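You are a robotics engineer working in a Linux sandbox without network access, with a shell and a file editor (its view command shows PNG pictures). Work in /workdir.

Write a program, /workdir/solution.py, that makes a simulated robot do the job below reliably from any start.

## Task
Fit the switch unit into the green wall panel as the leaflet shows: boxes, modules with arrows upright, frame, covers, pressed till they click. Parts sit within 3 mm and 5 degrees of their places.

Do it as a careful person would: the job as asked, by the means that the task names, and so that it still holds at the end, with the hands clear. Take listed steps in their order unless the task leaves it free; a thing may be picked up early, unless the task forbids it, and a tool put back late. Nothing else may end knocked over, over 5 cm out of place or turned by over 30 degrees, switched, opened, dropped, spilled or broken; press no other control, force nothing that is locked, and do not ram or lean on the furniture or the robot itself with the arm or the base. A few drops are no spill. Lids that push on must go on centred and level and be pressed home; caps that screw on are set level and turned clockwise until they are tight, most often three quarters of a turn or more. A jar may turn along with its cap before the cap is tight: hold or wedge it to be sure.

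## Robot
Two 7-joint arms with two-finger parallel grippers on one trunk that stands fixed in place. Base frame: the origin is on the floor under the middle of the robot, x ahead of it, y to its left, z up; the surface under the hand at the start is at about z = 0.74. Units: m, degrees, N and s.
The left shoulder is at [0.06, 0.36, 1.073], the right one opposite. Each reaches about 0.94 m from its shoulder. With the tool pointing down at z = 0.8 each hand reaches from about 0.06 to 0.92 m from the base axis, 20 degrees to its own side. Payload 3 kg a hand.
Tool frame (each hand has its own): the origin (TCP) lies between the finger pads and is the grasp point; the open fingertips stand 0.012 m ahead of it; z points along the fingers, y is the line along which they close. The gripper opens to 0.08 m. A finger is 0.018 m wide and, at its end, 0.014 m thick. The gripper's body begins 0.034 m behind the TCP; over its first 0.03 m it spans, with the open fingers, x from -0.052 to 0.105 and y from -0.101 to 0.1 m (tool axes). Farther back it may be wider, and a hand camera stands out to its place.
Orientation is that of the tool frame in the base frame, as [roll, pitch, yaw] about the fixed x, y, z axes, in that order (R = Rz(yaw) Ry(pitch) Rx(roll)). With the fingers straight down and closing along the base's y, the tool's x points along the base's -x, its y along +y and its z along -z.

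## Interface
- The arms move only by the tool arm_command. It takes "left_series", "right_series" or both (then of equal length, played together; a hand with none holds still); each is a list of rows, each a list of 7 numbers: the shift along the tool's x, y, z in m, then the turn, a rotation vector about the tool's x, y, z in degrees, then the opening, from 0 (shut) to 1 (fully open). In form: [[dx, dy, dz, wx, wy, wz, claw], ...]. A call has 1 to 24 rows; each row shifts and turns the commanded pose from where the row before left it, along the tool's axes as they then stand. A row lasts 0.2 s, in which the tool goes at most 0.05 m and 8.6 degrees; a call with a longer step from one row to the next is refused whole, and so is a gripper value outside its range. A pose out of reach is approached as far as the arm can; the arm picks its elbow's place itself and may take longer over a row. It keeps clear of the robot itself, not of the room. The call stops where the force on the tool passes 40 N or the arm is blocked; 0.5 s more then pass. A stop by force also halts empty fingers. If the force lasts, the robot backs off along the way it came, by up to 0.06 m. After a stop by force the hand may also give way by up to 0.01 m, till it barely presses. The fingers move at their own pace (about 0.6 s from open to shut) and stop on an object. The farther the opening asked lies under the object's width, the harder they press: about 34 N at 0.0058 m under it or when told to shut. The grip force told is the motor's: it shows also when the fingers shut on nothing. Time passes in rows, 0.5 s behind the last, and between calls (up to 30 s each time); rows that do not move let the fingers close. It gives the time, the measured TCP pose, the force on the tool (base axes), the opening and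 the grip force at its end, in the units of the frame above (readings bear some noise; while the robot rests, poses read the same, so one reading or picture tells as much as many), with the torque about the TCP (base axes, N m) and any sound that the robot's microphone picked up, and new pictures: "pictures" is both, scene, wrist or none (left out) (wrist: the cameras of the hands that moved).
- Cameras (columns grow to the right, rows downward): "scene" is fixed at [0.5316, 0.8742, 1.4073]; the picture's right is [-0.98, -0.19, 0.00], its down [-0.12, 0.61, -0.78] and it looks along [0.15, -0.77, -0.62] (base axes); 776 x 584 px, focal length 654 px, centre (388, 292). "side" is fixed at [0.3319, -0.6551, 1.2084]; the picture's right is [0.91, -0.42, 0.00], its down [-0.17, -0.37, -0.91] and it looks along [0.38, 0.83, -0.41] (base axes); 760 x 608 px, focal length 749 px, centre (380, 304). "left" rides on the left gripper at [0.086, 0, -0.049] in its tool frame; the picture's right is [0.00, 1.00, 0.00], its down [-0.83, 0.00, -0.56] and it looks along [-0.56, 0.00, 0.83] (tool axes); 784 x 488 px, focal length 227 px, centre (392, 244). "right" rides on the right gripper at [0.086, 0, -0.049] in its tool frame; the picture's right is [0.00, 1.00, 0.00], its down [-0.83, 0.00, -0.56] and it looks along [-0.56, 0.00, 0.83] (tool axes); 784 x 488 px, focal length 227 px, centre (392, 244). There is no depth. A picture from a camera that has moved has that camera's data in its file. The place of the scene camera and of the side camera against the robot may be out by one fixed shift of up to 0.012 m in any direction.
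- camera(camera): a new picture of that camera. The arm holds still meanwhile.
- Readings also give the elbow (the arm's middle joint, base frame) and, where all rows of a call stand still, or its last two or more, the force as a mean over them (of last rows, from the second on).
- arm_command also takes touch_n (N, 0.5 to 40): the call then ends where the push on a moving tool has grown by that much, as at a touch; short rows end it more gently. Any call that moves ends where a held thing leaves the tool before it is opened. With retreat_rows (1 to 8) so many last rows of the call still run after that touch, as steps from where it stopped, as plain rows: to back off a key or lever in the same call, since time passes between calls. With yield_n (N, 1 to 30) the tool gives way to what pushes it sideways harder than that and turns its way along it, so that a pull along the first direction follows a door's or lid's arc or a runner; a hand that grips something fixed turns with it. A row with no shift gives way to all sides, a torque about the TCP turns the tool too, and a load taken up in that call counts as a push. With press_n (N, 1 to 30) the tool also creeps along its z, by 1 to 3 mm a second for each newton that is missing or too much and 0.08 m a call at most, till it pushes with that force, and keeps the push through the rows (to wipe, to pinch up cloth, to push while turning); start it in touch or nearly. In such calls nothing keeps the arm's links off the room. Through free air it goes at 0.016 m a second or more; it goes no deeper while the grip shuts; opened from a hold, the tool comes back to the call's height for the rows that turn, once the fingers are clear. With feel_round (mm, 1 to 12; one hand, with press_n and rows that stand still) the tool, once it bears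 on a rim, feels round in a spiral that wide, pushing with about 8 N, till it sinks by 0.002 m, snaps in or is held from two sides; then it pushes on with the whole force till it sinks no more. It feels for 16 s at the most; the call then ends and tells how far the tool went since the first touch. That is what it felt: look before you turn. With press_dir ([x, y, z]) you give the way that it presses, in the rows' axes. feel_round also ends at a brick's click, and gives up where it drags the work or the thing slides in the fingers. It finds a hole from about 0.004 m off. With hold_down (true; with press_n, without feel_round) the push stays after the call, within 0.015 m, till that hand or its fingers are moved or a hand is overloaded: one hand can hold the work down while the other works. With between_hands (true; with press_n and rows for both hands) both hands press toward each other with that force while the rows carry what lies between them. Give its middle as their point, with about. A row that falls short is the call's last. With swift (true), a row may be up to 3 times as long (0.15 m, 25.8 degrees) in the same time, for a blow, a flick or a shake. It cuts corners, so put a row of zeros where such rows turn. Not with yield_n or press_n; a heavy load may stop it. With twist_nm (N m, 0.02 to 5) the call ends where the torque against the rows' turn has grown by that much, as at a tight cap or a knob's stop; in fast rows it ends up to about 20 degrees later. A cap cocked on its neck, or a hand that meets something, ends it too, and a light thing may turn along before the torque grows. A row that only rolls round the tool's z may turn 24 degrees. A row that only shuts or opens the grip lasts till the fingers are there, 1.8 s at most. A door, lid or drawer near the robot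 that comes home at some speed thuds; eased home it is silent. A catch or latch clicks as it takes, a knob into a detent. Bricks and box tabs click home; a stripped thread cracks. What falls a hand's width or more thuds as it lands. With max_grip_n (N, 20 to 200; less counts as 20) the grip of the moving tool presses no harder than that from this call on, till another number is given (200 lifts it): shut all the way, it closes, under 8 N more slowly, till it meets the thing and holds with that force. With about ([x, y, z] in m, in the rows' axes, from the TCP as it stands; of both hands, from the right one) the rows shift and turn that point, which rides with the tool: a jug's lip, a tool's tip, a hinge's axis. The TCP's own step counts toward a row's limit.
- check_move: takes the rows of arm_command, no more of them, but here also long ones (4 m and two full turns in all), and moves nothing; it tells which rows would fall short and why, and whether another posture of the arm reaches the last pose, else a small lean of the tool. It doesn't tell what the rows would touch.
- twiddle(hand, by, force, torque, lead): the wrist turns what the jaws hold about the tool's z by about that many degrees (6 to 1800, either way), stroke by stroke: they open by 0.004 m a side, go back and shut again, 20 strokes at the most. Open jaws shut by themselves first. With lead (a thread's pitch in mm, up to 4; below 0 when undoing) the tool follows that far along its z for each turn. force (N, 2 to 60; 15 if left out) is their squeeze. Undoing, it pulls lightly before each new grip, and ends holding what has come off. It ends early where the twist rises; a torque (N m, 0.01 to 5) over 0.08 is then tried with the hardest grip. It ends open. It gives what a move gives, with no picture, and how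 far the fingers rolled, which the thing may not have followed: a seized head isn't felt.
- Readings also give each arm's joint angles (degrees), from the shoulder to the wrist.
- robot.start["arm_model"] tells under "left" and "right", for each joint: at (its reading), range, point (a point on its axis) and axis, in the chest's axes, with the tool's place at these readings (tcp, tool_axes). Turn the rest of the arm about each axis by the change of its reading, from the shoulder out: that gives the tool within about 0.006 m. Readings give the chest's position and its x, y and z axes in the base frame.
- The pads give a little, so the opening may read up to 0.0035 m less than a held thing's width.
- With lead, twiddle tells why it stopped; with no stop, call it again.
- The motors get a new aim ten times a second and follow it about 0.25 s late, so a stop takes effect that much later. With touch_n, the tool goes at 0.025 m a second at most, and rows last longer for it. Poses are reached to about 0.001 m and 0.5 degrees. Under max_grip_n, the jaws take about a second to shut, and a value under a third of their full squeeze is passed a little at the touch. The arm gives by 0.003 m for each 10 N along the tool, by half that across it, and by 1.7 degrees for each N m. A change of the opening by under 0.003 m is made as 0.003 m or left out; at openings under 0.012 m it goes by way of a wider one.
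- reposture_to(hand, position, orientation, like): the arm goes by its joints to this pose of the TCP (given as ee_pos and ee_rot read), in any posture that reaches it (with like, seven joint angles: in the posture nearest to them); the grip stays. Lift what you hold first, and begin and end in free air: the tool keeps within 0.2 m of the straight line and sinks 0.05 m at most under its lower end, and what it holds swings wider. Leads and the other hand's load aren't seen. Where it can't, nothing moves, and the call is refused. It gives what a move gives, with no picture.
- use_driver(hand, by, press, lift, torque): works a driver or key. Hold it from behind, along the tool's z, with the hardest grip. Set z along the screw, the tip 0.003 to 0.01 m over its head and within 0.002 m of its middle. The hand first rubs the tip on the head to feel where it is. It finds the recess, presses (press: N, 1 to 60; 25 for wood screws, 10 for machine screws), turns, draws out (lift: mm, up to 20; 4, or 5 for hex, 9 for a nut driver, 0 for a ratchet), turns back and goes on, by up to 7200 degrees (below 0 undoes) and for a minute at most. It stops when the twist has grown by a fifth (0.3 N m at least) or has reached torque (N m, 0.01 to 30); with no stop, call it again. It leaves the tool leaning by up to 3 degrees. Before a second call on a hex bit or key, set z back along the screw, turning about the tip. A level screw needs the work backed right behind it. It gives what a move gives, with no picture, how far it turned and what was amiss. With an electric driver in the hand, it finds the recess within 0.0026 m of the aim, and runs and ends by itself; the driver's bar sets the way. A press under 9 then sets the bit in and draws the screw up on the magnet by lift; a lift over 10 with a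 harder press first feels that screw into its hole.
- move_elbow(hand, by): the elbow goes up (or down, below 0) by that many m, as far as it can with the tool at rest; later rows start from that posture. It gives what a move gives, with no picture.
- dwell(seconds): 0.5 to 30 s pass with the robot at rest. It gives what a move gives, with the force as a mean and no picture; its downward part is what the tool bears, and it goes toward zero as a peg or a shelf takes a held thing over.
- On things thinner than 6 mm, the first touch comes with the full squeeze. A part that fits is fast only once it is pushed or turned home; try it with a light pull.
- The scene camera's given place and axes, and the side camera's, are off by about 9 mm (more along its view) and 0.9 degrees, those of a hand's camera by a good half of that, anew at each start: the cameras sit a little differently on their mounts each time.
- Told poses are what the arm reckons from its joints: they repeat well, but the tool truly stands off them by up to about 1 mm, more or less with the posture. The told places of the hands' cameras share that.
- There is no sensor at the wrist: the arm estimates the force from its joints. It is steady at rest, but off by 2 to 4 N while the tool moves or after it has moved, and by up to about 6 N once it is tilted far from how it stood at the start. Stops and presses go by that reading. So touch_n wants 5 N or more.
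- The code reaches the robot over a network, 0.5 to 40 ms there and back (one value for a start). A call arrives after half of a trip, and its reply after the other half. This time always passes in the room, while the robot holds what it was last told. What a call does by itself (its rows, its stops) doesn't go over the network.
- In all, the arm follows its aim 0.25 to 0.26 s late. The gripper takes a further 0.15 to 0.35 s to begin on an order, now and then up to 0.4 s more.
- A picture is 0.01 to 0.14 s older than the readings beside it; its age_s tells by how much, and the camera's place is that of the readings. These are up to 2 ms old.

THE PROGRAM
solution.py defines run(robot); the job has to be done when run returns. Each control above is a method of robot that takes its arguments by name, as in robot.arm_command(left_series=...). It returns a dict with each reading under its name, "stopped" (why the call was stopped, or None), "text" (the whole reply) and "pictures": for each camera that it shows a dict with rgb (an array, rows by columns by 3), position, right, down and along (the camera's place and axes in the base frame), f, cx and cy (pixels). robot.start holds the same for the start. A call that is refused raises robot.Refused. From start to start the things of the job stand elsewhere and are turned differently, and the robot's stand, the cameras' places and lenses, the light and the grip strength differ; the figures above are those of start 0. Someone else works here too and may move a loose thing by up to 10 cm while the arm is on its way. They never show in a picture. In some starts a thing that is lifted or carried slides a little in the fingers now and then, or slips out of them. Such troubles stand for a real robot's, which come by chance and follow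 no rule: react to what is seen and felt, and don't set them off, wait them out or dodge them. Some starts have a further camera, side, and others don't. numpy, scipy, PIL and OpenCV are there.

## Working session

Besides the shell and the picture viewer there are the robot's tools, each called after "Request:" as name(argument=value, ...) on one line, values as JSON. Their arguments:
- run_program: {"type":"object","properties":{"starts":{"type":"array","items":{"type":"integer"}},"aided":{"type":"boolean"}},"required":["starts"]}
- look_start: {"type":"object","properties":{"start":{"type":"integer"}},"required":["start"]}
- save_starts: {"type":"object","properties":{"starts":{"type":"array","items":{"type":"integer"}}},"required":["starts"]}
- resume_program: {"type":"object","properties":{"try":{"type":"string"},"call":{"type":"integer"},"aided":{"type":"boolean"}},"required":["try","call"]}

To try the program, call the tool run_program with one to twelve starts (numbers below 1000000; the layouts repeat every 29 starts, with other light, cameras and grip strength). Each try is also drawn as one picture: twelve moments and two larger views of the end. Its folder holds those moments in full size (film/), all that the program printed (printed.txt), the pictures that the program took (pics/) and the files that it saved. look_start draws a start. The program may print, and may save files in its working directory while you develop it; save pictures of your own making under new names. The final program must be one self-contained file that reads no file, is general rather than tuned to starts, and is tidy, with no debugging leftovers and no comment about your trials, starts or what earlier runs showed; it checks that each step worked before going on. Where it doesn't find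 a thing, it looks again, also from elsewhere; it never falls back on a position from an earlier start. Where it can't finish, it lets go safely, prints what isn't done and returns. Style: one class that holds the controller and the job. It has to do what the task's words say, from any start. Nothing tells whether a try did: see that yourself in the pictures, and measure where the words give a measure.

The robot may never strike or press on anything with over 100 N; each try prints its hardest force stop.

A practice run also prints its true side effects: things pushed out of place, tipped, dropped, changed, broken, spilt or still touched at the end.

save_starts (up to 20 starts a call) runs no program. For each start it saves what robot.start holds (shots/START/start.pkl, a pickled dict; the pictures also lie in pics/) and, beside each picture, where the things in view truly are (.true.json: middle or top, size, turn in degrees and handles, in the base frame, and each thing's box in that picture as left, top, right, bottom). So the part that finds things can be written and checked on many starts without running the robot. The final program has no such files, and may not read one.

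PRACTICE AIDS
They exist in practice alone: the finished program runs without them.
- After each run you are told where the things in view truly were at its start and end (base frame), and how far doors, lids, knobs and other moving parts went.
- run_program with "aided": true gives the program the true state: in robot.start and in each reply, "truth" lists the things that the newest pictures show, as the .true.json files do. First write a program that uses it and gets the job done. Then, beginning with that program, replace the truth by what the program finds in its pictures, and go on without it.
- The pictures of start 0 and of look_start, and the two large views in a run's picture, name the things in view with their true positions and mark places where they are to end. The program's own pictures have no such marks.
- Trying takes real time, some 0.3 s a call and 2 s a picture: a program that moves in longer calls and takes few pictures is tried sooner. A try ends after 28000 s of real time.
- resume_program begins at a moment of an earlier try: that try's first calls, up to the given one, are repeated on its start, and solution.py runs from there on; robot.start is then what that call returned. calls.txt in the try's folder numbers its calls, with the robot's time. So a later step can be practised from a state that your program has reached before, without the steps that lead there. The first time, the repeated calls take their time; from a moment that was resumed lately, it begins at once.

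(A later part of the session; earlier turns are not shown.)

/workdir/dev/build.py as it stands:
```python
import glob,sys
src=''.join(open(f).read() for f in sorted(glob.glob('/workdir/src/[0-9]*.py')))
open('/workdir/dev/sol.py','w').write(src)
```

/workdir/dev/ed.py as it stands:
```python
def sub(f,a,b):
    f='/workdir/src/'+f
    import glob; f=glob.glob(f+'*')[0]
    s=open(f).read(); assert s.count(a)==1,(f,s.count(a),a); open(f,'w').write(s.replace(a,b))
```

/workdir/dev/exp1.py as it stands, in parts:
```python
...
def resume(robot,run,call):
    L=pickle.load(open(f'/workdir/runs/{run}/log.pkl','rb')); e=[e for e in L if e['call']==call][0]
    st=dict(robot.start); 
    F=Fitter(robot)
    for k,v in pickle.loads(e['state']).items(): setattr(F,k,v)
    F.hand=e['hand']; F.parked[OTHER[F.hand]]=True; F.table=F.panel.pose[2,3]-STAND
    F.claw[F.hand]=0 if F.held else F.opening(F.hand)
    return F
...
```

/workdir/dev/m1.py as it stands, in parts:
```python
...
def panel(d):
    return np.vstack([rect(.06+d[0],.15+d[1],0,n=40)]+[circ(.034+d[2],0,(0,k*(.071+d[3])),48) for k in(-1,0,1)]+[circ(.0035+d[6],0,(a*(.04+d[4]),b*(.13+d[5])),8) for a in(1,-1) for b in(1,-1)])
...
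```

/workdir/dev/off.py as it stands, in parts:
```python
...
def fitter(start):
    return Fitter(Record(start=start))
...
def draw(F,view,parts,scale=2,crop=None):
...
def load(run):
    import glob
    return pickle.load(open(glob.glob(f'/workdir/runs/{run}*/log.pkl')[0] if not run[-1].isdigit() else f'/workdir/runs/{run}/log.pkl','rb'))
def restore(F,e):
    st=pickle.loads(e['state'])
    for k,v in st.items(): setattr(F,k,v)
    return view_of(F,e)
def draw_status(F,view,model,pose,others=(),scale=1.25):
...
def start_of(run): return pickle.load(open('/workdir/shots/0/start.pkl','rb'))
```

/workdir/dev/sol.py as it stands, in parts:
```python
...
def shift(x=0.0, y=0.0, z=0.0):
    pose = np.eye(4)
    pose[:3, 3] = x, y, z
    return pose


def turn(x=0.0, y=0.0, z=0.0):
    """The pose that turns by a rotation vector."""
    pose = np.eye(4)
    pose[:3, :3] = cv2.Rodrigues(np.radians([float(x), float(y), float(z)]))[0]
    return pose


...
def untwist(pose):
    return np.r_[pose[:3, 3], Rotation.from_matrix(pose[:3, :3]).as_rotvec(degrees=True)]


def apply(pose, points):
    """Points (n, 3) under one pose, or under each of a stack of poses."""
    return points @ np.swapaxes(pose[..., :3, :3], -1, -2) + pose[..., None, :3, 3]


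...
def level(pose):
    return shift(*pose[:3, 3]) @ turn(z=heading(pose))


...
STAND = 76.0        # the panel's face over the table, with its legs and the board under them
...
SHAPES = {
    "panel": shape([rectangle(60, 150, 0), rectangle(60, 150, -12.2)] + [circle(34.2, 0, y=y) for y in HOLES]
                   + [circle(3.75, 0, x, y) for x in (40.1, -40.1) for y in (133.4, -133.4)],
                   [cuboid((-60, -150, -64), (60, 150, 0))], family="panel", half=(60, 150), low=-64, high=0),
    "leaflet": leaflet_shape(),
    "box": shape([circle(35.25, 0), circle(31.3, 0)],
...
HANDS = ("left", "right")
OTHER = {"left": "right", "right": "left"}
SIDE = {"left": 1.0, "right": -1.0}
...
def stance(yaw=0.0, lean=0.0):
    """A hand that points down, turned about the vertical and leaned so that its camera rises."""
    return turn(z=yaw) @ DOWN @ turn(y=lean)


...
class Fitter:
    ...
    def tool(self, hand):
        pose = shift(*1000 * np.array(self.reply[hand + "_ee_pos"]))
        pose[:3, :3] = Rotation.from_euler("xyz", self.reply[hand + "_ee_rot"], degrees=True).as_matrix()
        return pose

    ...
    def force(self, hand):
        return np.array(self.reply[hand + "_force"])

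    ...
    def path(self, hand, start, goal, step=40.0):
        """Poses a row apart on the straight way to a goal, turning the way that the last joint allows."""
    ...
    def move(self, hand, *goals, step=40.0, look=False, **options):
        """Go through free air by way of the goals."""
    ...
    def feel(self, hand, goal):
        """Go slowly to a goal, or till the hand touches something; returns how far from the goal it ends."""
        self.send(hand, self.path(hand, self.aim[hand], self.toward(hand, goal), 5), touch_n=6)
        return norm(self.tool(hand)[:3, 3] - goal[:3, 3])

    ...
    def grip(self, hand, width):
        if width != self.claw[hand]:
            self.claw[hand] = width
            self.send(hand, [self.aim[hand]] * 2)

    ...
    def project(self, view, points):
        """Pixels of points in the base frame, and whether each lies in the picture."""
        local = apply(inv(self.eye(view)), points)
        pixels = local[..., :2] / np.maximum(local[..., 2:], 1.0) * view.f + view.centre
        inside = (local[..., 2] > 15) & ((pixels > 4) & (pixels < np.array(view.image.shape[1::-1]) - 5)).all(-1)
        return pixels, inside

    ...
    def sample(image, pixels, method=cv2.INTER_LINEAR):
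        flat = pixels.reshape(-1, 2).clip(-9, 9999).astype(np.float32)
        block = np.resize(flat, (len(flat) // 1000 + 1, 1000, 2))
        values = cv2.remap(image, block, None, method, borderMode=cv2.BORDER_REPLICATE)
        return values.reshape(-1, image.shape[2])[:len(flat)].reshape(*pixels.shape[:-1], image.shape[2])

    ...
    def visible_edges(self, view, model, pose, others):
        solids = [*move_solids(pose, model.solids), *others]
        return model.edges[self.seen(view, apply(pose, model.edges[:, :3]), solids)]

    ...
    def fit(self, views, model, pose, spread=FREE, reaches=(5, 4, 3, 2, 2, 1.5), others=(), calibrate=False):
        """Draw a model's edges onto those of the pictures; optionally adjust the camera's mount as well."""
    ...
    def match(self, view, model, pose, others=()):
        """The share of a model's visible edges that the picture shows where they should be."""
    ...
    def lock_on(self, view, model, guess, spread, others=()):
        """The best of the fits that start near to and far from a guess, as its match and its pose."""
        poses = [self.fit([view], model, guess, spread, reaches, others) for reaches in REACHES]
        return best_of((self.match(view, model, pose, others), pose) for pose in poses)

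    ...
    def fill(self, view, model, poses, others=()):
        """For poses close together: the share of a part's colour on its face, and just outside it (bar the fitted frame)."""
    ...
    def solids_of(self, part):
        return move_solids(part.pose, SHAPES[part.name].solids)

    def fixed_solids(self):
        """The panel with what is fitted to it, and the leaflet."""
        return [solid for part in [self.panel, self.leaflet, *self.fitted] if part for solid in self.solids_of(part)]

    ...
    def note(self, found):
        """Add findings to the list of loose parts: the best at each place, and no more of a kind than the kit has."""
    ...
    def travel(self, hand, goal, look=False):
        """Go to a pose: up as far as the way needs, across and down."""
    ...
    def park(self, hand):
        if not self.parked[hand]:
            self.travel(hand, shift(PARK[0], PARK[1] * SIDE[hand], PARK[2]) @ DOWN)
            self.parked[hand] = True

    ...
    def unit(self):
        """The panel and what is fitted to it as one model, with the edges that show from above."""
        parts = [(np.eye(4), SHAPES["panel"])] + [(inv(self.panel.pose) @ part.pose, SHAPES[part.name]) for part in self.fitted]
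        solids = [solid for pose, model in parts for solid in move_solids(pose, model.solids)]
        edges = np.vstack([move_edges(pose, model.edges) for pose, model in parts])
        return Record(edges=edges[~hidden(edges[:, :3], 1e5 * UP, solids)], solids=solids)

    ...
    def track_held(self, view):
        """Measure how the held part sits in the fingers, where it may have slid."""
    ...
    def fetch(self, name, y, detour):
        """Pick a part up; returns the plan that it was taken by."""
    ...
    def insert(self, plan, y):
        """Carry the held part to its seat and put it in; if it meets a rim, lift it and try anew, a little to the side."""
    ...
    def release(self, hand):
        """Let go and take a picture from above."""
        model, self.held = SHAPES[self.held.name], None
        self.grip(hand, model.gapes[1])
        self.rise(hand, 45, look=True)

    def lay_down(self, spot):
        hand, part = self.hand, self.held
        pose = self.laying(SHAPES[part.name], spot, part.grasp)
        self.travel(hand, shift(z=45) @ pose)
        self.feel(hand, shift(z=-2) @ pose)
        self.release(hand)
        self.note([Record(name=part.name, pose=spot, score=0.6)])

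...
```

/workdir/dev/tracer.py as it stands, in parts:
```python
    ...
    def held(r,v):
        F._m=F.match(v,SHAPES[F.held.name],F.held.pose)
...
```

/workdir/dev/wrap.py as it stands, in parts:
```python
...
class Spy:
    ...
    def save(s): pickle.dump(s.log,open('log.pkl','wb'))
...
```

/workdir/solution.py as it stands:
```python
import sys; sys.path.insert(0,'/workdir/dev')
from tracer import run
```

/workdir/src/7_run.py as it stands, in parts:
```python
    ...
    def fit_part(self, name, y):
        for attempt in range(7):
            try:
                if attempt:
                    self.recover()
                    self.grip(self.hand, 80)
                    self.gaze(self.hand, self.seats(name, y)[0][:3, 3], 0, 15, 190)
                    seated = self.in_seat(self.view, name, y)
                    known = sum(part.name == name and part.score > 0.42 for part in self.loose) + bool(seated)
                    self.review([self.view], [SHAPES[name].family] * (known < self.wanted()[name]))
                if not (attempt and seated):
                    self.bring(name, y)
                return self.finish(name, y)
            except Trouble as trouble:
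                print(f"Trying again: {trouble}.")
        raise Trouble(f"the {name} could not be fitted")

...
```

View /workdir/runs/018_start2041/film.png

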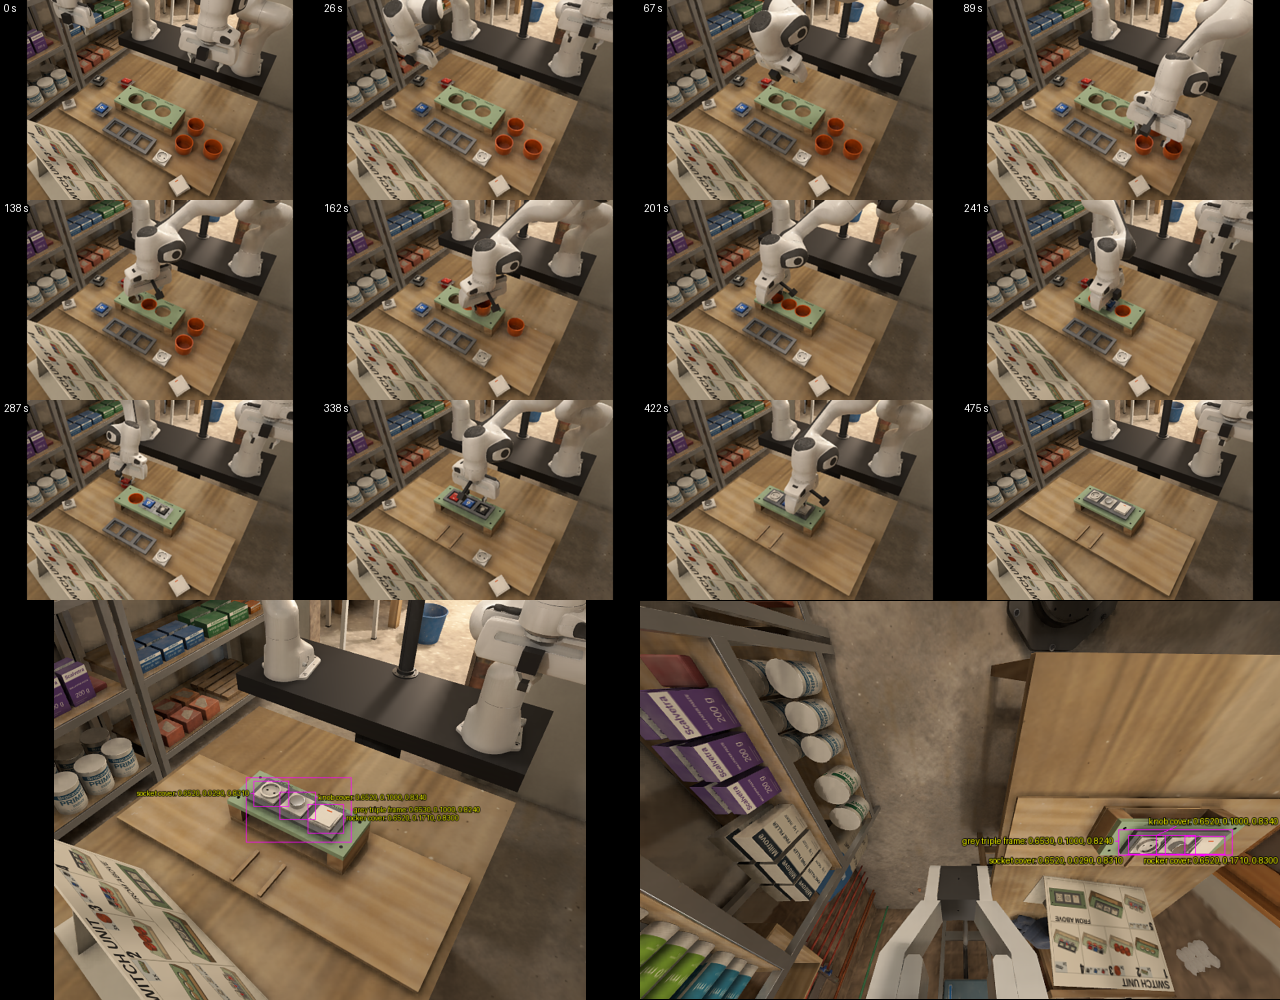

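```bash
cd /workdir/dev; sed -i 's/(known < self.wanted()\[name\]))/bool(known < self.wanted()[name]))/' ../src/7_run.py; cat > t24.py <<'EOF'
from off import *
L=load('018_start2097'); F=fitter(start_of(0)); ims=[]
for c in (170,194):
    e=[e for e in L if e['call']==c][0]; v=restore(F,e); F.table=F.panel.pose[2,3]-STAND
    p=[p for p in F.loose if p.name=='frame'][0]; m=SHAPES['frame']
    _,pose=F.lock_on(v,m,p.pose,(8,8,4,5,5,8)); print(c,F.match(v,m,pose),F.match(v,m,pose,F.fixed_solids()),F.fill(v,m,pose[None]),F.fill(v,m,pose[None],F.fixed_solids()))
    ims.append(draw_status(F,v,m,pose,scale=1))
L=load('018_start2111')
e=[e for e in L if e['call']==146][0]; v=restore(F,e); F.table=F.panel.pose[2,3]-STAND; F.hand=e['hand']
F.track_held(v); o=F.solids_of(F.held); u=F.unit(); m,pose=F.lock_on(v,u,level(F.panel.pose),(5,5,1,.2,.2,3),o); print(m,untwist(pose),untwist(F.panel.pose),len(F.visible_edges(v,u,pose,o)),len(u.edges))
ims+=[draw_status(F,v,u,pose,o,scale=1),draw_status(F,v,u,F.panel.pose,o,scale=1)]
cv2.imwrite('/tmp/a.png',np.vstack([np.hstack(ims[i:i+2]) for i in range(0,len(ims),2)]))
EOF
python3 t24.py; grep "survey\|cal " ../runs/018_start2097/trace.txt | cut -c1-420 | head -6
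```

```text
170 0.951380896467382 0.951380896467382 (array([1.]), array([0.02])) (array([1.]), array([0.02]))
194 0.5315856053590999 0.5315856053590999 (array([1.]), array([0.14])) (array([1.]), array([0.14]))
0.0 [550.26  48.88 817.34   0.07  -0.02  -0.18] [550.6   49.22 817.23   0.17   0.11  -0.1 ] 180 956
[7 17s] cal right 2.99 5.05 -1.05 -0.75 0.32 0.21 | panel 649.93 49.81 816.32 0.00 0.00 0.08 5
[10 31s] survey ('right', ['box', 'module', 'cover', 'frame']) ['switch module 0.69 625,-270,780 y0 t1', 'knob cover 0.65 817,-289,764 y52 t1', 'dimmer module 0.63 758,-176,780 y91 t1', 'socket module 0.60 535,-204,768 y2 t1']
[18 81s] cal left 3.78 0.70 -0.71 0.59 0.44 0.47 | panel 650.31 49.86 817.20 0.00 0.00 -0.38 5
[21 95s] survey ('left', ['box', 'module', 'cover', 'frame']) ['box 0.98 626,370,799 y5 t0', 'box 0.98 625,267,799 y5 t1', 'box 0.88 730,267,800 y0 t0', 'socket cover 0.76 836,254,766 y88 t1', 'switch module 0.69 625,-270,780 y0 t1', 'rocker cover 0.67 766,381,766 y-95 t1', 'knob cover 0.65 817,-289,764 y52 t1', 'dimmer module 0.63 758,-176,780 y91 t1', 'socket module 0.60 535,-204,768 y2 t1']
[165 318s] survey ('right', ['frame'], 0, 250) ['frame 0.78 799,50,769 y0 t0', 'socket cover 0.76 836,254,766 y88 t1', 'rocker cover 0.67 766,381,766 y-95 t1', 'knob cover 0.65 817,-289,764 y52 t1']
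[183 382s] survey ('left', ['frame'], 0, 250) ['socket cover 0.76 836,254,766 y88 t1', 'rocker cover 0.67 766,381,766 y-95 t1', 'knob cover 0.65 817,-289,764 y52 t1']
```

View /tmp/a.png

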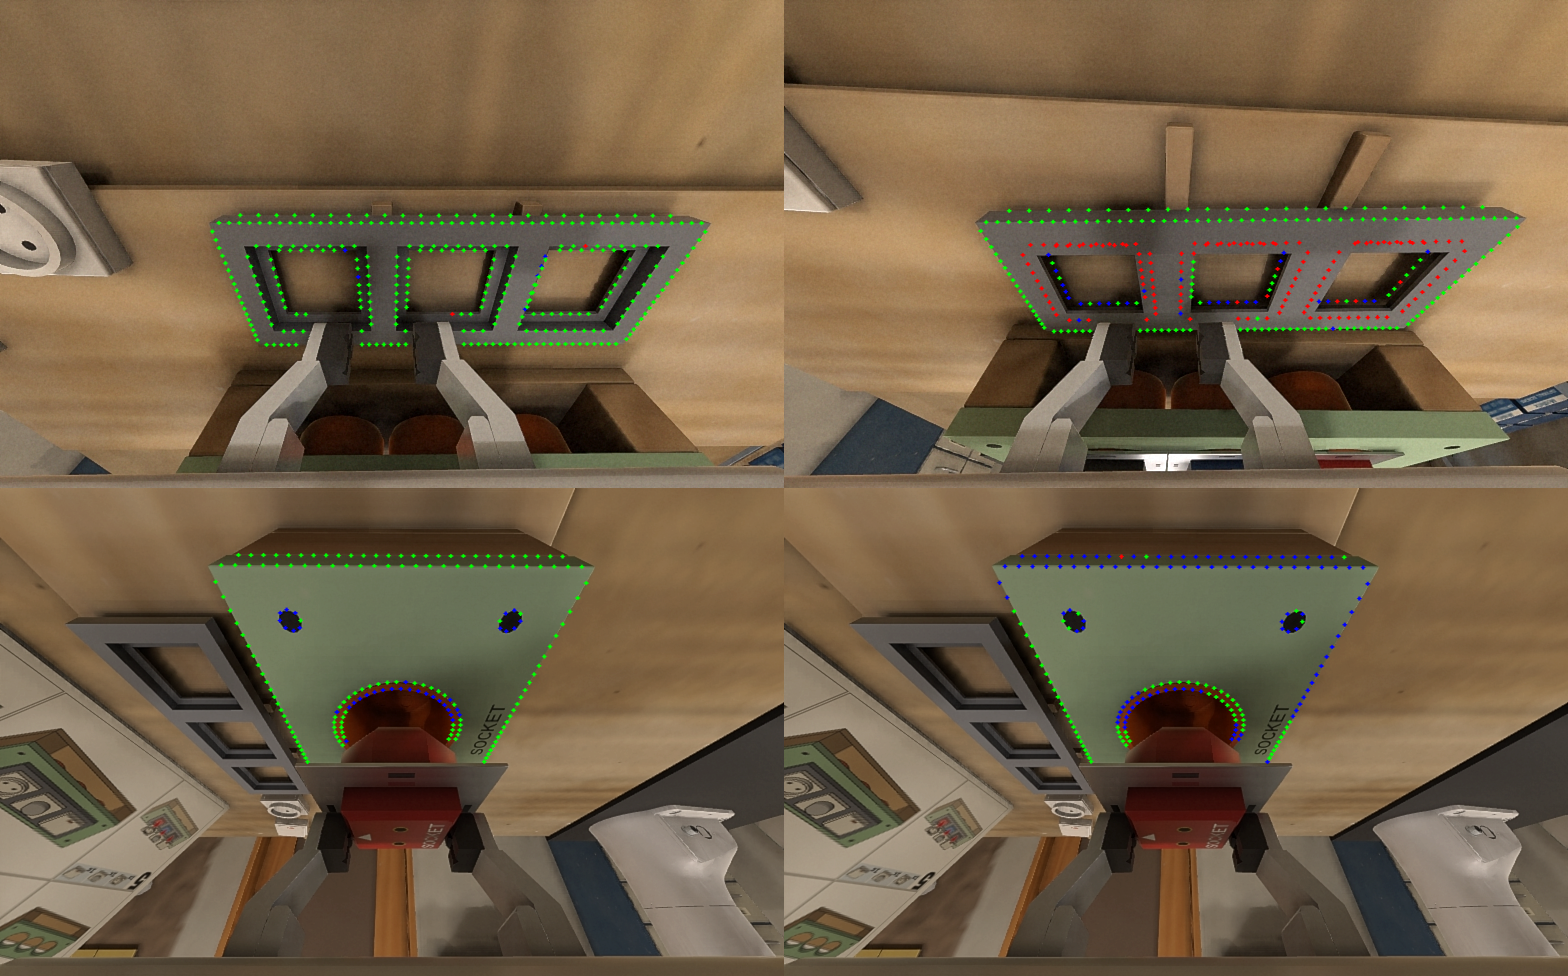

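```bash
cd /workdir && python3 - <<'EOF'
import sys; sys.path.insert(0,'/workdir/dev')
from ed import sub
sub('3','if len(edges) < 0.2 * len(model.edges):','if len(edges) < min(0.2 * len(model.edges), 70):')
EOF
python3 dev/build.py; cp -r src src_bak2; grep -n "survey\|PLAN" runs/018_start2111/trace.txt | head -4 | cut -c1-100; python3 - <<'EOF'
import pickle
L=pickle.load(open('/workdir/runs/018_start2111/log.pkl','rb')) if 0 else None
EOF
cat > dev/exp2.py <<'EOF'
import pickle, numpy as np
from sol import *
from exp1 import resume
from wrap import Spy
MEET=(440,0,960)
def facing(hand,yaw,tilt,back):
    return shift(MEET[0],MEET[1]+SIDE[hand]*back,MEET[2])@turn(x=-SIDE[hand]*tilt)@stance(SIDE[hand]*yaw)
def run(robot):
    spy=Spy(robot); F=resume(spy,'018_start2111',CALL); spy.fitter=F; out=open('exp.txt','w',buffering=1)
    def P(*a): print(spy.n,*a,file=out)
    def rep(h): P(h,'joints',F.reply[h+'_joint angles'],'elbow',F.reply[h+'_elbow'],'miss',untwist(inv(F.aim[h])@F.tool(h)).round(1),F.force(h))
    try:
      for name,y,yaw in (('box',0,0),('dimmer module',0,0),('frame',0,-90),('knob cover',0,0),('socket cover',-71,0)):
        plan=F.fetch(name,y,False); a=F.hand; b=OTHER[a]; P(name,a)
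        F.travel(a,facing(a,-90,0,130))
        F.move(a,*[facing(a,-90,t,130*(1-t/90)) for t in (30,60,90)],look=True); rep(a); F.track_held(F.view); held=F.held; F.held=None
        F.grip(b,80); F.move(b,facing(b,yaw,0,260)); F.move(b,*[facing(b,yaw,t,260-170*t/90) for t in (30,60,90)],look=True); rep(b)
        pickle.dump(held,open(f'held_{spy.n}.pkl','wb'))
        F.move(b,facing(b,yaw,90,-SHAPES[name].low+25),step=10,look=True); rep(b)
        F.move(b,*[facing(b,yaw,t,260-170*t/90) for t in (90,60,30,0)]); F.parked[b]=False; F.park(b); F.held=held
        F.move(a,*[facing(a,-90,t,130*(1-t/90)) for t in (60,30,0)]); rep(a)
        F.lay_down(plan.part.pose@shift(z=0)) if 0 else None
        F.travel(a,shift(z=40)@plan.part.pose@held.grasp); F.feel(a,shift(z=-1)@plan.part.pose@held.grasp); F.release(a); F.note([plan.part])
    except Trouble as t: P('TROUBLE',t); rep('left'); rep('right')
    spy.save()
CALL=23
EOF
cd dev; python3 -c "
from off import *
L=load('018_start2111'); print([(e['call'],e['tag'],len(pickle.loads(e['state'])['loose'])) for e in L[:20]])"
```

```text
3:[10 31s] survey ('right', ['box', 'module', 'cover', 'frame']) ['frame 0.87 699,50,770 y0 t0', 'so
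6:[21 89s] survey ('left', ['box', 'module', 'cover', 'frame']) ['box 0.97 525,370,798 y-5 t0', 'box
7:[21 89s] PLAN box 0.0 left (240, 0) lean 0 cost 0 gape 80 
20:[42 144s] PLAN box 71.0 left (330, 0) lean 0 cost 0 gape 80 
[(1, 'calibrate', 0), (3, 'calibrate', 0), (4, 'calibrate', 0), (5, 'calibrate', 0), (6, 'calibrate', 0), (7, 'calibrate', 0), (8, 'survey', 0), (10, 'survey', 0), (11, 'calibrate', 5), (14, 'calibrate', 5), (15, 'calibrate', 5), (16, 'calibrate', 5), (17, 'calibrate', 5), (18, 'calibrate', 5), (19, 'survey', 5), (21, 'survey', 5), (22, 'fetch', 10), (27, 'insert', 9), (28, 'insert', 9), (34, 'release', 9)]
```

```bash
cd /workdir; sed -i 's/^CALL=23/CALL=22/' dev/exp2.py; printf "import sys; sys.path.insert(0,'/workdir/dev')\nfrom exp2 import run\n" > solution.py
```

```text
(no output)
```

Request:
resume_program(try="018_start2111", call=22, aided=true)

```text
start 2111: the program ran to its end; ended at 199 s after 32 calls; force stops 1, the hardest at 48 N; side effects: dimmer module is still touched; picture: runs/019_start2111/film.png
truly, at the start (base frame, m): grey triple frame middle [0.7, 0.05, 0.764], turned -90.0 degrees; orange cavity box middle [0.525, 0.267, 0.775], turned -90.0 degrees; orange cavity box middle [0.525, 0.37, 0.775], turned -90.0 degrees; orange cavity box middle [0.63, 0.267, 0.775], turned -90.0 degrees; black switch module middle [0.439, -0.291, 0.76], turned 112.0 degrees; rocker cover middle [0.74, 0.322, 0.761], turned -16.0 degrees; blue dimmer module middle [0.736, -0.17, 0.772], turned -65.0 degrees; knob cover middle [0.687, -0.278, 0.764], turned -131.0 degrees; red socket module middle [0.428, -0.116, 0.76], turned 164.0 degrees; socket cover middle [0.715, 0.22, 0.761], turned -90.0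 degrees; green wall panel middle [0.55, 0.05, 0.784], turned -90.0 degrees; switch kit board middle [0.61, 0.05, 0.75], turned -90.0 degrees
truly, at the end (base frame, m): grey triple frame middle [0.7, 0.05, 0.764], turned -90.0 degrees; orange cavity box middle [0.525, 0.267, 0.775], turned -90.0 degrees; orange cavity box middle [0.525, 0.37, 0.775], turned -90.0 degrees; orange cavity box middle [0.629, 0.266, 0.775], turned -90.0 degrees; black switch module middle [0.439, -0.291, 0.76], turned 112.0 degrees; rocker cover middle [0.74, 0.322, 0.761], turned -16.0 degrees; blue dimmer module middle [0.454, 0.006, 0.959], turned 2.0 degrees; knob cover middle [0.687, -0.278, 0.764], turned -131.0 degrees; red socket module middle [0.428, -0.116, 0.76], turned 164.0 degrees; socket cover middle [0.715, 0.22, 0.761], turned -90.0 degrees; green wall panel middle [0.55, 0.05, 0.784], turned -90.0 degrees; switch kit board middle [0.61, 0.05, 0.75], turned -90.0 degrees
      call 18 t 165.6 | stopped in row 9 (left hand): the force on the tool changed by as much as was asked; the commanded pose now li []
      call 32 t 198.5 | stopped in row 16 (left hand): the force on the tool passed its limit at 48 N (the readings are from after the []
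```

```bash
cd /workdir; d=$(ls -d runs/*_start2111 | tail -1); echo $d; cut -c1-220 $d/exp.txt
```

```text
runs/019_start2111
6 box left
8 left joints [-7.7, 15.4, 31.4, 143.1, 108.7, 74.1, -160.9] elbow [0.216, 0.3381, 1.359] miss [-0.5  0.6 -0.4 -0.1 -0.   0.1] [ 1.2  2.8 -2.6]
10 right joints [-11.1, 10.9, 21.2, 148.2, 97.9, 82.7, -69.5] elbow [0.199, -0.357, 1.369] miss [-0.7  0.2 -0.3  0.1 -0.1 -0.1] [ 0.8 -2.2 -2.2]
11 right joints [-9.6, 11.7, 22.5, 147.5, 100.3, 81.6, -69.6] elbow [0.202, -0.3519, 1.3671] miss [-0.5  0.1 -0.3 -0.1 -0.  -0. ] [ 1.8 -3.1 -2.1]
16 left joints [-13.4, -10.7, 45.0, 145.5, 11.1, 42.9, -67.3] elbow [0.072, 0.3031, 1.3938] miss [0.2 0.4 0.2 0.1 0.1 0.1] [ 2.9 -3.6 -2.9]
27 dimmer module right
29 right joints [-15.5, 17.3, 39.4, 142.9, 107.5, 72.1, -161.6] elbow [0.2229, -0.351, 1.3561] miss [-0.2 -0.3 -0.1  0.  -0.2 -0.1] [ 2.3 -3.6 -2.9]
31 left joints [-20.2, 11.8, 30.2, 148.3, 96.9, 81.3, -69.4] elbow [0.2001, 0.367, 1.368] miss [-0.1 -0.5 -0.5  0.1 -0.  -0. ] [-0.7  1.1 -2.7]
32 TROUBLE the left hand was stopped: stopped in row 16 (left hand): the force on the tool passed its limit at 48 N (the readings are from after the stop) (hand on the other arm); the commanded pose is now the measured o
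32 left joints [-29.5, 97.3, 70.2, 154.7, 162.2, 146.1, -176.6] elbow [0.3679, 0.4441, 1.0049] miss [ 0.  0.  0. -0.  0.  0.] [ 2.2  0.1 -1. ]
32 right joints [-16.5, 18.6, 37.6, 140.8, 102.6, 72.9, -159.6] elbow [0.23, -0.3579, 1.352] miss [  0.4 -14.2 -15.6  -1.6   0.   -0. ] [ 2.2 -4.2 -3.5]
```

```bash
cd /workdir && python3 - <<'EOF'
import sys; sys.path.insert(0,'/workdir/dev')
from ed import sub
sub('2','''        yaw = yaws[1] - yaws[0]
''','''        yaw = yaws[1] - yaws[0] if max(abs(start[2, 1]), abs(goal[2, 1])) < 0.6 else 0.0
''')
sub('2','''turning the way that the last joint allows."""''','''yawing the way that the last joint allows."""''')
EOF
python3 dev/build.py
```

```text
(no output)
```

Request:
resume_program(try="018_start2111", call=22, aided=true)

```text
start 2111: the program ran to its end; ended at 329 s after 94 calls; force stops 0; side effects: none; picture: runs/020_start2111/film.png
truly, at the start (base frame, m): grey triple frame middle [0.7, 0.05, 0.764], turned -90.0 degrees; orange cavity box middle [0.525, 0.267, 0.775], turned -90.0 degrees; orange cavity box middle [0.525, 0.37, 0.775], turned -90.0 degrees; orange cavity box middle [0.63, 0.267, 0.775], turned -90.0 degrees; black switch module middle [0.439, -0.291, 0.76], turned 112.0 degrees; rocker cover middle [0.74, 0.322, 0.761], turned -16.0 degrees; blue dimmer module middle [0.736, -0.17, 0.772], turned -65.0 degrees; knob cover middle [0.687, -0.278, 0.764], turned -131.0 degrees; red socket module middle [0.428, -0.116, 0.76], turned 164.0 degrees; socket cover middle [0.715, 0.22, 0.761], turned -90.0 degrees; green wall panel middle [0.55, 0.05, 0.784], turned -90.0 degrees; switch kit board middle [0.61, 0.05, 0.75], turned -90.0 degrees
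truly, at the end (base frame, m): grey triple frame middle [0.699, 0.05, 0.764], turned -90.0 degrees; orange cavity box middle [0.525, 0.267, 0.775], turned -90.0 degrees; orange cavity box middle [0.525, 0.37, 0.775], turned -90.0 degrees; orange cavity box middle [0.63, 0.266, 0.775], turned -90.0 degrees; black switch module middle [0.439, -0.291, 0.76], turned 112.0 degrees; rocker cover middle [0.74, 0.322, 0.761], turned -16.0 degrees; blue dimmer module middle [0.737, -0.169, 0.772], turned -65.0 degrees; knob cover middle [0.685, -0.276, 0.764], turned -132.0 degrees; red socket module middle [0.428, -0.116, 0.76], turned 164.0 degrees; socket cover middle [0.715, 0.22, 0.761], turned -89.0 degrees; switch kit board middle [0.61, 0.05, 0.75], turned -90.0 degrees; green wall panel middle [0.55, 0.05, 0.784], turned -90.0 degrees; switch unit leaflet middle [0.921, 0.05, 0.873], turned -92.0 degrees
      call 53 t 238.3 | stopped in row 9 (right hand): the force on the tool changed by as much as was asked; the commanded pose now l []
      call 71 t 279.3 | stopped in row 9 (right hand): the force on the tool changed by as much as was asked; the commanded pose now l []
```

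```bash
cd /workdir; d=$(ls -d runs/*_start2111 | tail -1); echo $d; cut -c1-120 $d/exp.txt | awk 'NR%5!=0' | head -30; cd dev; cat > t25.py <<'EOF'
from off import *
import glob,sys
run=sys.argv[1]; L=load(run); F=fitter(start_of(0)); ims=[]
for f in sorted(glob.glob(f'/workdir/runs/{run}/held_*.pkl'),key=lambda s:int(s.split('_')[-1][:-4])):
    c=int(f.split('_')[-1][:-4]); held=pickle.load(open(f,'rb')); e=[e for e in L if e['call']==c+1][0]; v=restore(F,e)
    held.pose=F.tool(OTHER[e['hand']])@inv(held.grasp)
    im=draw(F,v,[held],2,(262,40,522,300)) if held.name!='frame' else cv2.resize(draw(F,v,[held],2,(172,0,612,440)),(520,520))
    ims.append(im)
while len(ims)%3: ims.append(0*ims[0])
cv2.imwrite('/tmp/a.png',np.vstack([np.hstack(ims[i:i+3]) for i in range(0,len(ims),3)]))
EOF
python3 t25.py $(basename $d)
```

```text
runs/020_start2111
6 box left
8 left joints [-7.5, 15.5, 31.3, 143.0, 108.4, 74.1, -160.4] elbow [0.217, 0.3371, 1.359] miss [-0.1  0.1 -0.2 -0.   0. 
10 right joints [-11.2, 11.0, 21.2, 148.2, 97.7, 82.8, -69.7] elbow [0.199, -0.357, 1.368] miss [-0.5  0.  -0.4 -0.   0.
11 right joints [-9.7, 11.5, 22.6, 147.6, 100.2, 81.5, -69.2] elbow [0.201, -0.3519, 1.367] miss [-0.1  0.2 -0.4 -0.1 -0
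25 dimmer module right
27 right joints [-16.6, 17.5, 40.6, 142.9, 107.4, 71.4, -161.8] elbow [0.2231, -0.3532, 1.356] miss [-0.1  0.   0.1  0. 
29 left joints [-20.7, 11.8, 30.7, 148.3, 96.8, 80.9, -69.5] elbow [0.2001, 0.368, 1.3679] miss [-0.2 -0.1 -0.4  0.   0.
30 left joints [-17.3, 13.2, 33.3, 146.7, 101.8, 77.7, -70.0] elbow [0.207, 0.358, 1.3651] miss [ 0.2 -0.  -0.2 -0.   0.
43 frame right
45 right joints [-60.9, 98.6, 74.7, 150.3, -5.2, -0.5, -102.3] elbow [0.28, -0.591, 1.0039] miss [-0.2 -0.3  0.2 -0.  -0
47 left joints [1.5, 10.3, 8.8, 148.3, 98.7, 84.7, -159.2] elbow [0.1971, 0.3439, 1.3689] miss [ 0.3  0.1 -0.1  0.   0.1
48 left joints [5.9, 12.0, 13.0, 145.8, 106.2, 80.4, -159.4] elbow [0.202, 0.327, 1.365] miss [ 0.1 -0.5  0.1  0.   0.1 
61 knob cover right
63 right joints [-34.1, 25.4, 58.3, 142.3, 102.9, 62.9, -163.5] elbow [0.244, -0.4, 1.3401] miss [ 0.1  0.1 -0.1 -0.1 -0
65 left joints [-15.6, 11.3, 25.8, 148.2, 97.5, 81.8, -69.4] elbow [0.1999, 0.3619, 1.3679] miss [-0.3  0.1  0.1  0.  -0
66 left joints [-14.5, 13.6, 33.1, 145.9, 104.1, 76.5, -70.2] elbow [0.2089, 0.352, 1.364] miss [ 0.4 -0.3 -0.  -0.  -0.
81 socket cover left
83 left joints [3.3, 14.2, 20.5, 143.2, 110.0, 76.7, -159.9] elbow [0.2108, 0.3219, 1.3598] miss [ 0.3  0.1  0.1 -0.1  0
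86 right joints [-104.7, -23.0, 115.4, 149.3, 109.4, 104.2, -65.0] elbow [0.172, -0.2279, 1.35] miss [-0.1  0.1  0.2  0.
87 right joints [-100.9, -22.6, 119.6, 147.4, 116.6, 99.4, -63.2] elbow [0.1599, -0.217, 1.3489] miss [ 0.4 -0.3 -0.1  0
```

View /tmp/a.png

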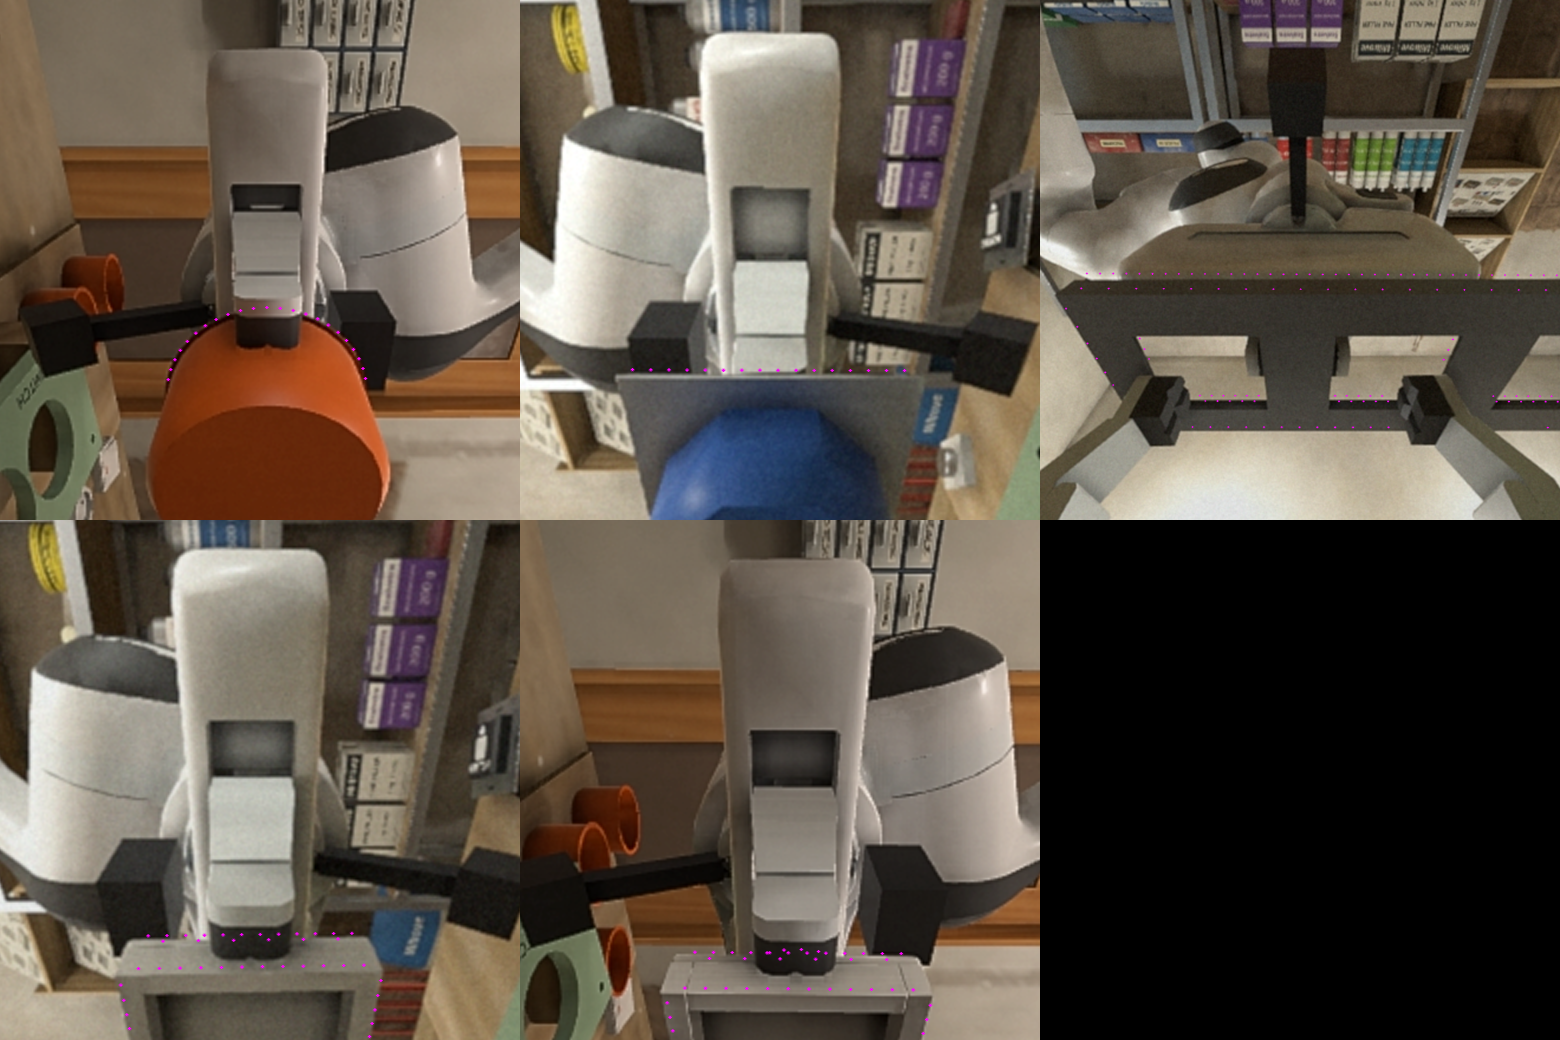

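```bash
cd /workdir/dev; cat > t25.py <<'EOF'
from off import *
import glob,sys
run=sys.argv[1]; L=load(run); F=fitter(start_of(0)); ims=[]
for f in sorted(glob.glob(f'/workdir/runs/{run}/held_*.pkl'),key=lambda s:int(s.split('_')[-1][:-4])):
    c=int(f.split('_')[-1][:-4]); held=pickle.load(open(f,'rb')); e=[e for e in L if e['call']==c+1][0]; v=restore(F,e)
    pose=F.tool(OTHER[e['hand']])@inv(held.grasp); m=SHAPES[held.name]
    if held.name=='frame': continue
    pose=F.fit([v],m,pose,(3,3,1,1,1,1))
    for z in ([m.low] if 'module' not in held.name else [m.low,-1.5]):
        s=np.arange(-40,40,.2); pts=np.dstack([*np.meshgrid(s,s,indexing='ij'),np.full((400,400),z)])
        im=F.sample((np.exp(v.image)-40).astype(np.float32),F.project(v,apply(pose,pts))[0],cv2.INTER_CUBIC); im=(im*200/np.percentile(im,95)).clip(0,255).astype(np.uint8)[...,::-1].copy()
        for k in range(0,400,25): cv2.line(im,(k,197),(k,203),(255,0,255)); cv2.line(im,(197,k),(203,k),(255,0,255))
        ims.append(im)
while len(ims)%3: ims.append(0*ims[0])
cv2.imwrite('/tmp/a.png',np.vstack([np.hstack(ims[i:i+3]) for i in range(0,len(ims),3)]))
for r in sorted(glob.glob('/workdir/runs/01[58]_*')):
    L=load(r.split('/')[-1]); out=[]
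    for h in HANDS:
        E=np.array([e['read'][h+'_elbow'] for e in L]); J=np.array([e['read'][h+'_joint angles'] for e in L]); out.append('%s z%.2f y%.2f..%.2f j1 %.0f..%.0f'%(h[0],E[:,2].min(),E[:,1].min(),E[:,1].max(),J[:,0].min(),J[:,0].max()))
    print(r[-12:],out)
EOF
python3 t25.py 020_start2111
```

```text
/015_start16 ['l z1.13 y0.21..0.48 j1 -39..49', 'r z1.15 y-0.39..-0.16 j1 -28..38']
/015_start17 ['l z1.17 y0.26..0.42 j1 -29..37', 'r z1.15 y-0.42..-0.12 j1 -139..21']
/015_start27 ['l z1.09 y0.08..0.44 j1 -29..82', 'r z1.19 y-0.39..-0.16 j1 -32..65']
/015_start28 ['l z1.12 y0.19..0.42 j1 -51..32', 'r z1.13 y-0.48..-0.12 j1 -145..18']
s/015_start3 ['l z1.09 y0.15..0.42 j1 -37..40', 'r z1.10 y-0.55..-0.24 j1 -140..18']
s/015_start6 ['l z1.10 y0.20..0.48 j1 -40..29', 'r z1.11 y-0.36..-0.10 j1 -122..42']
18_start2035 ['l z1.15 y0.24..0.40 j1 -27..18', 'r z1.13 y-0.58..-0.23 j1 -134..13']
18_start2041 ['l z1.10 y0.27..0.46 j1 -34..27', 'r z1.14 y-0.36..-0.18 j1 -30..30']
18_start2055 ['l z1.11 y0.17..0.47 j1 -35..30', 'r z1.10 y-0.42..-0.17 j1 -51..36']
18_start2069 ['l z1.12 y0.26..0.58 j1 -139..24', 'r z1.13 y-0.57..-0.16 j1 -135..38']
18_start2083 ['l z1.13 y0.18..0.55 j1 -139..29', 'r z1.13 y-0.42..-0.20 j1 -46..32']
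18_start2097 ['l z1.13 y0.25..0.44 j1 -29..24', 'r z1.17 y-0.45..-0.15 j1 -61..26']
18_start2111 ['l z1.24 y0.26..0.42 j1 -31..34', 'r z1.17 y-0.42..-0.23 j1 -40..34']
18_start2125 ['l z1.18 y0.23..0.41 j1 -39..21', 'r z1.11 y-0.55..-0.25 j1 -140..19']
```

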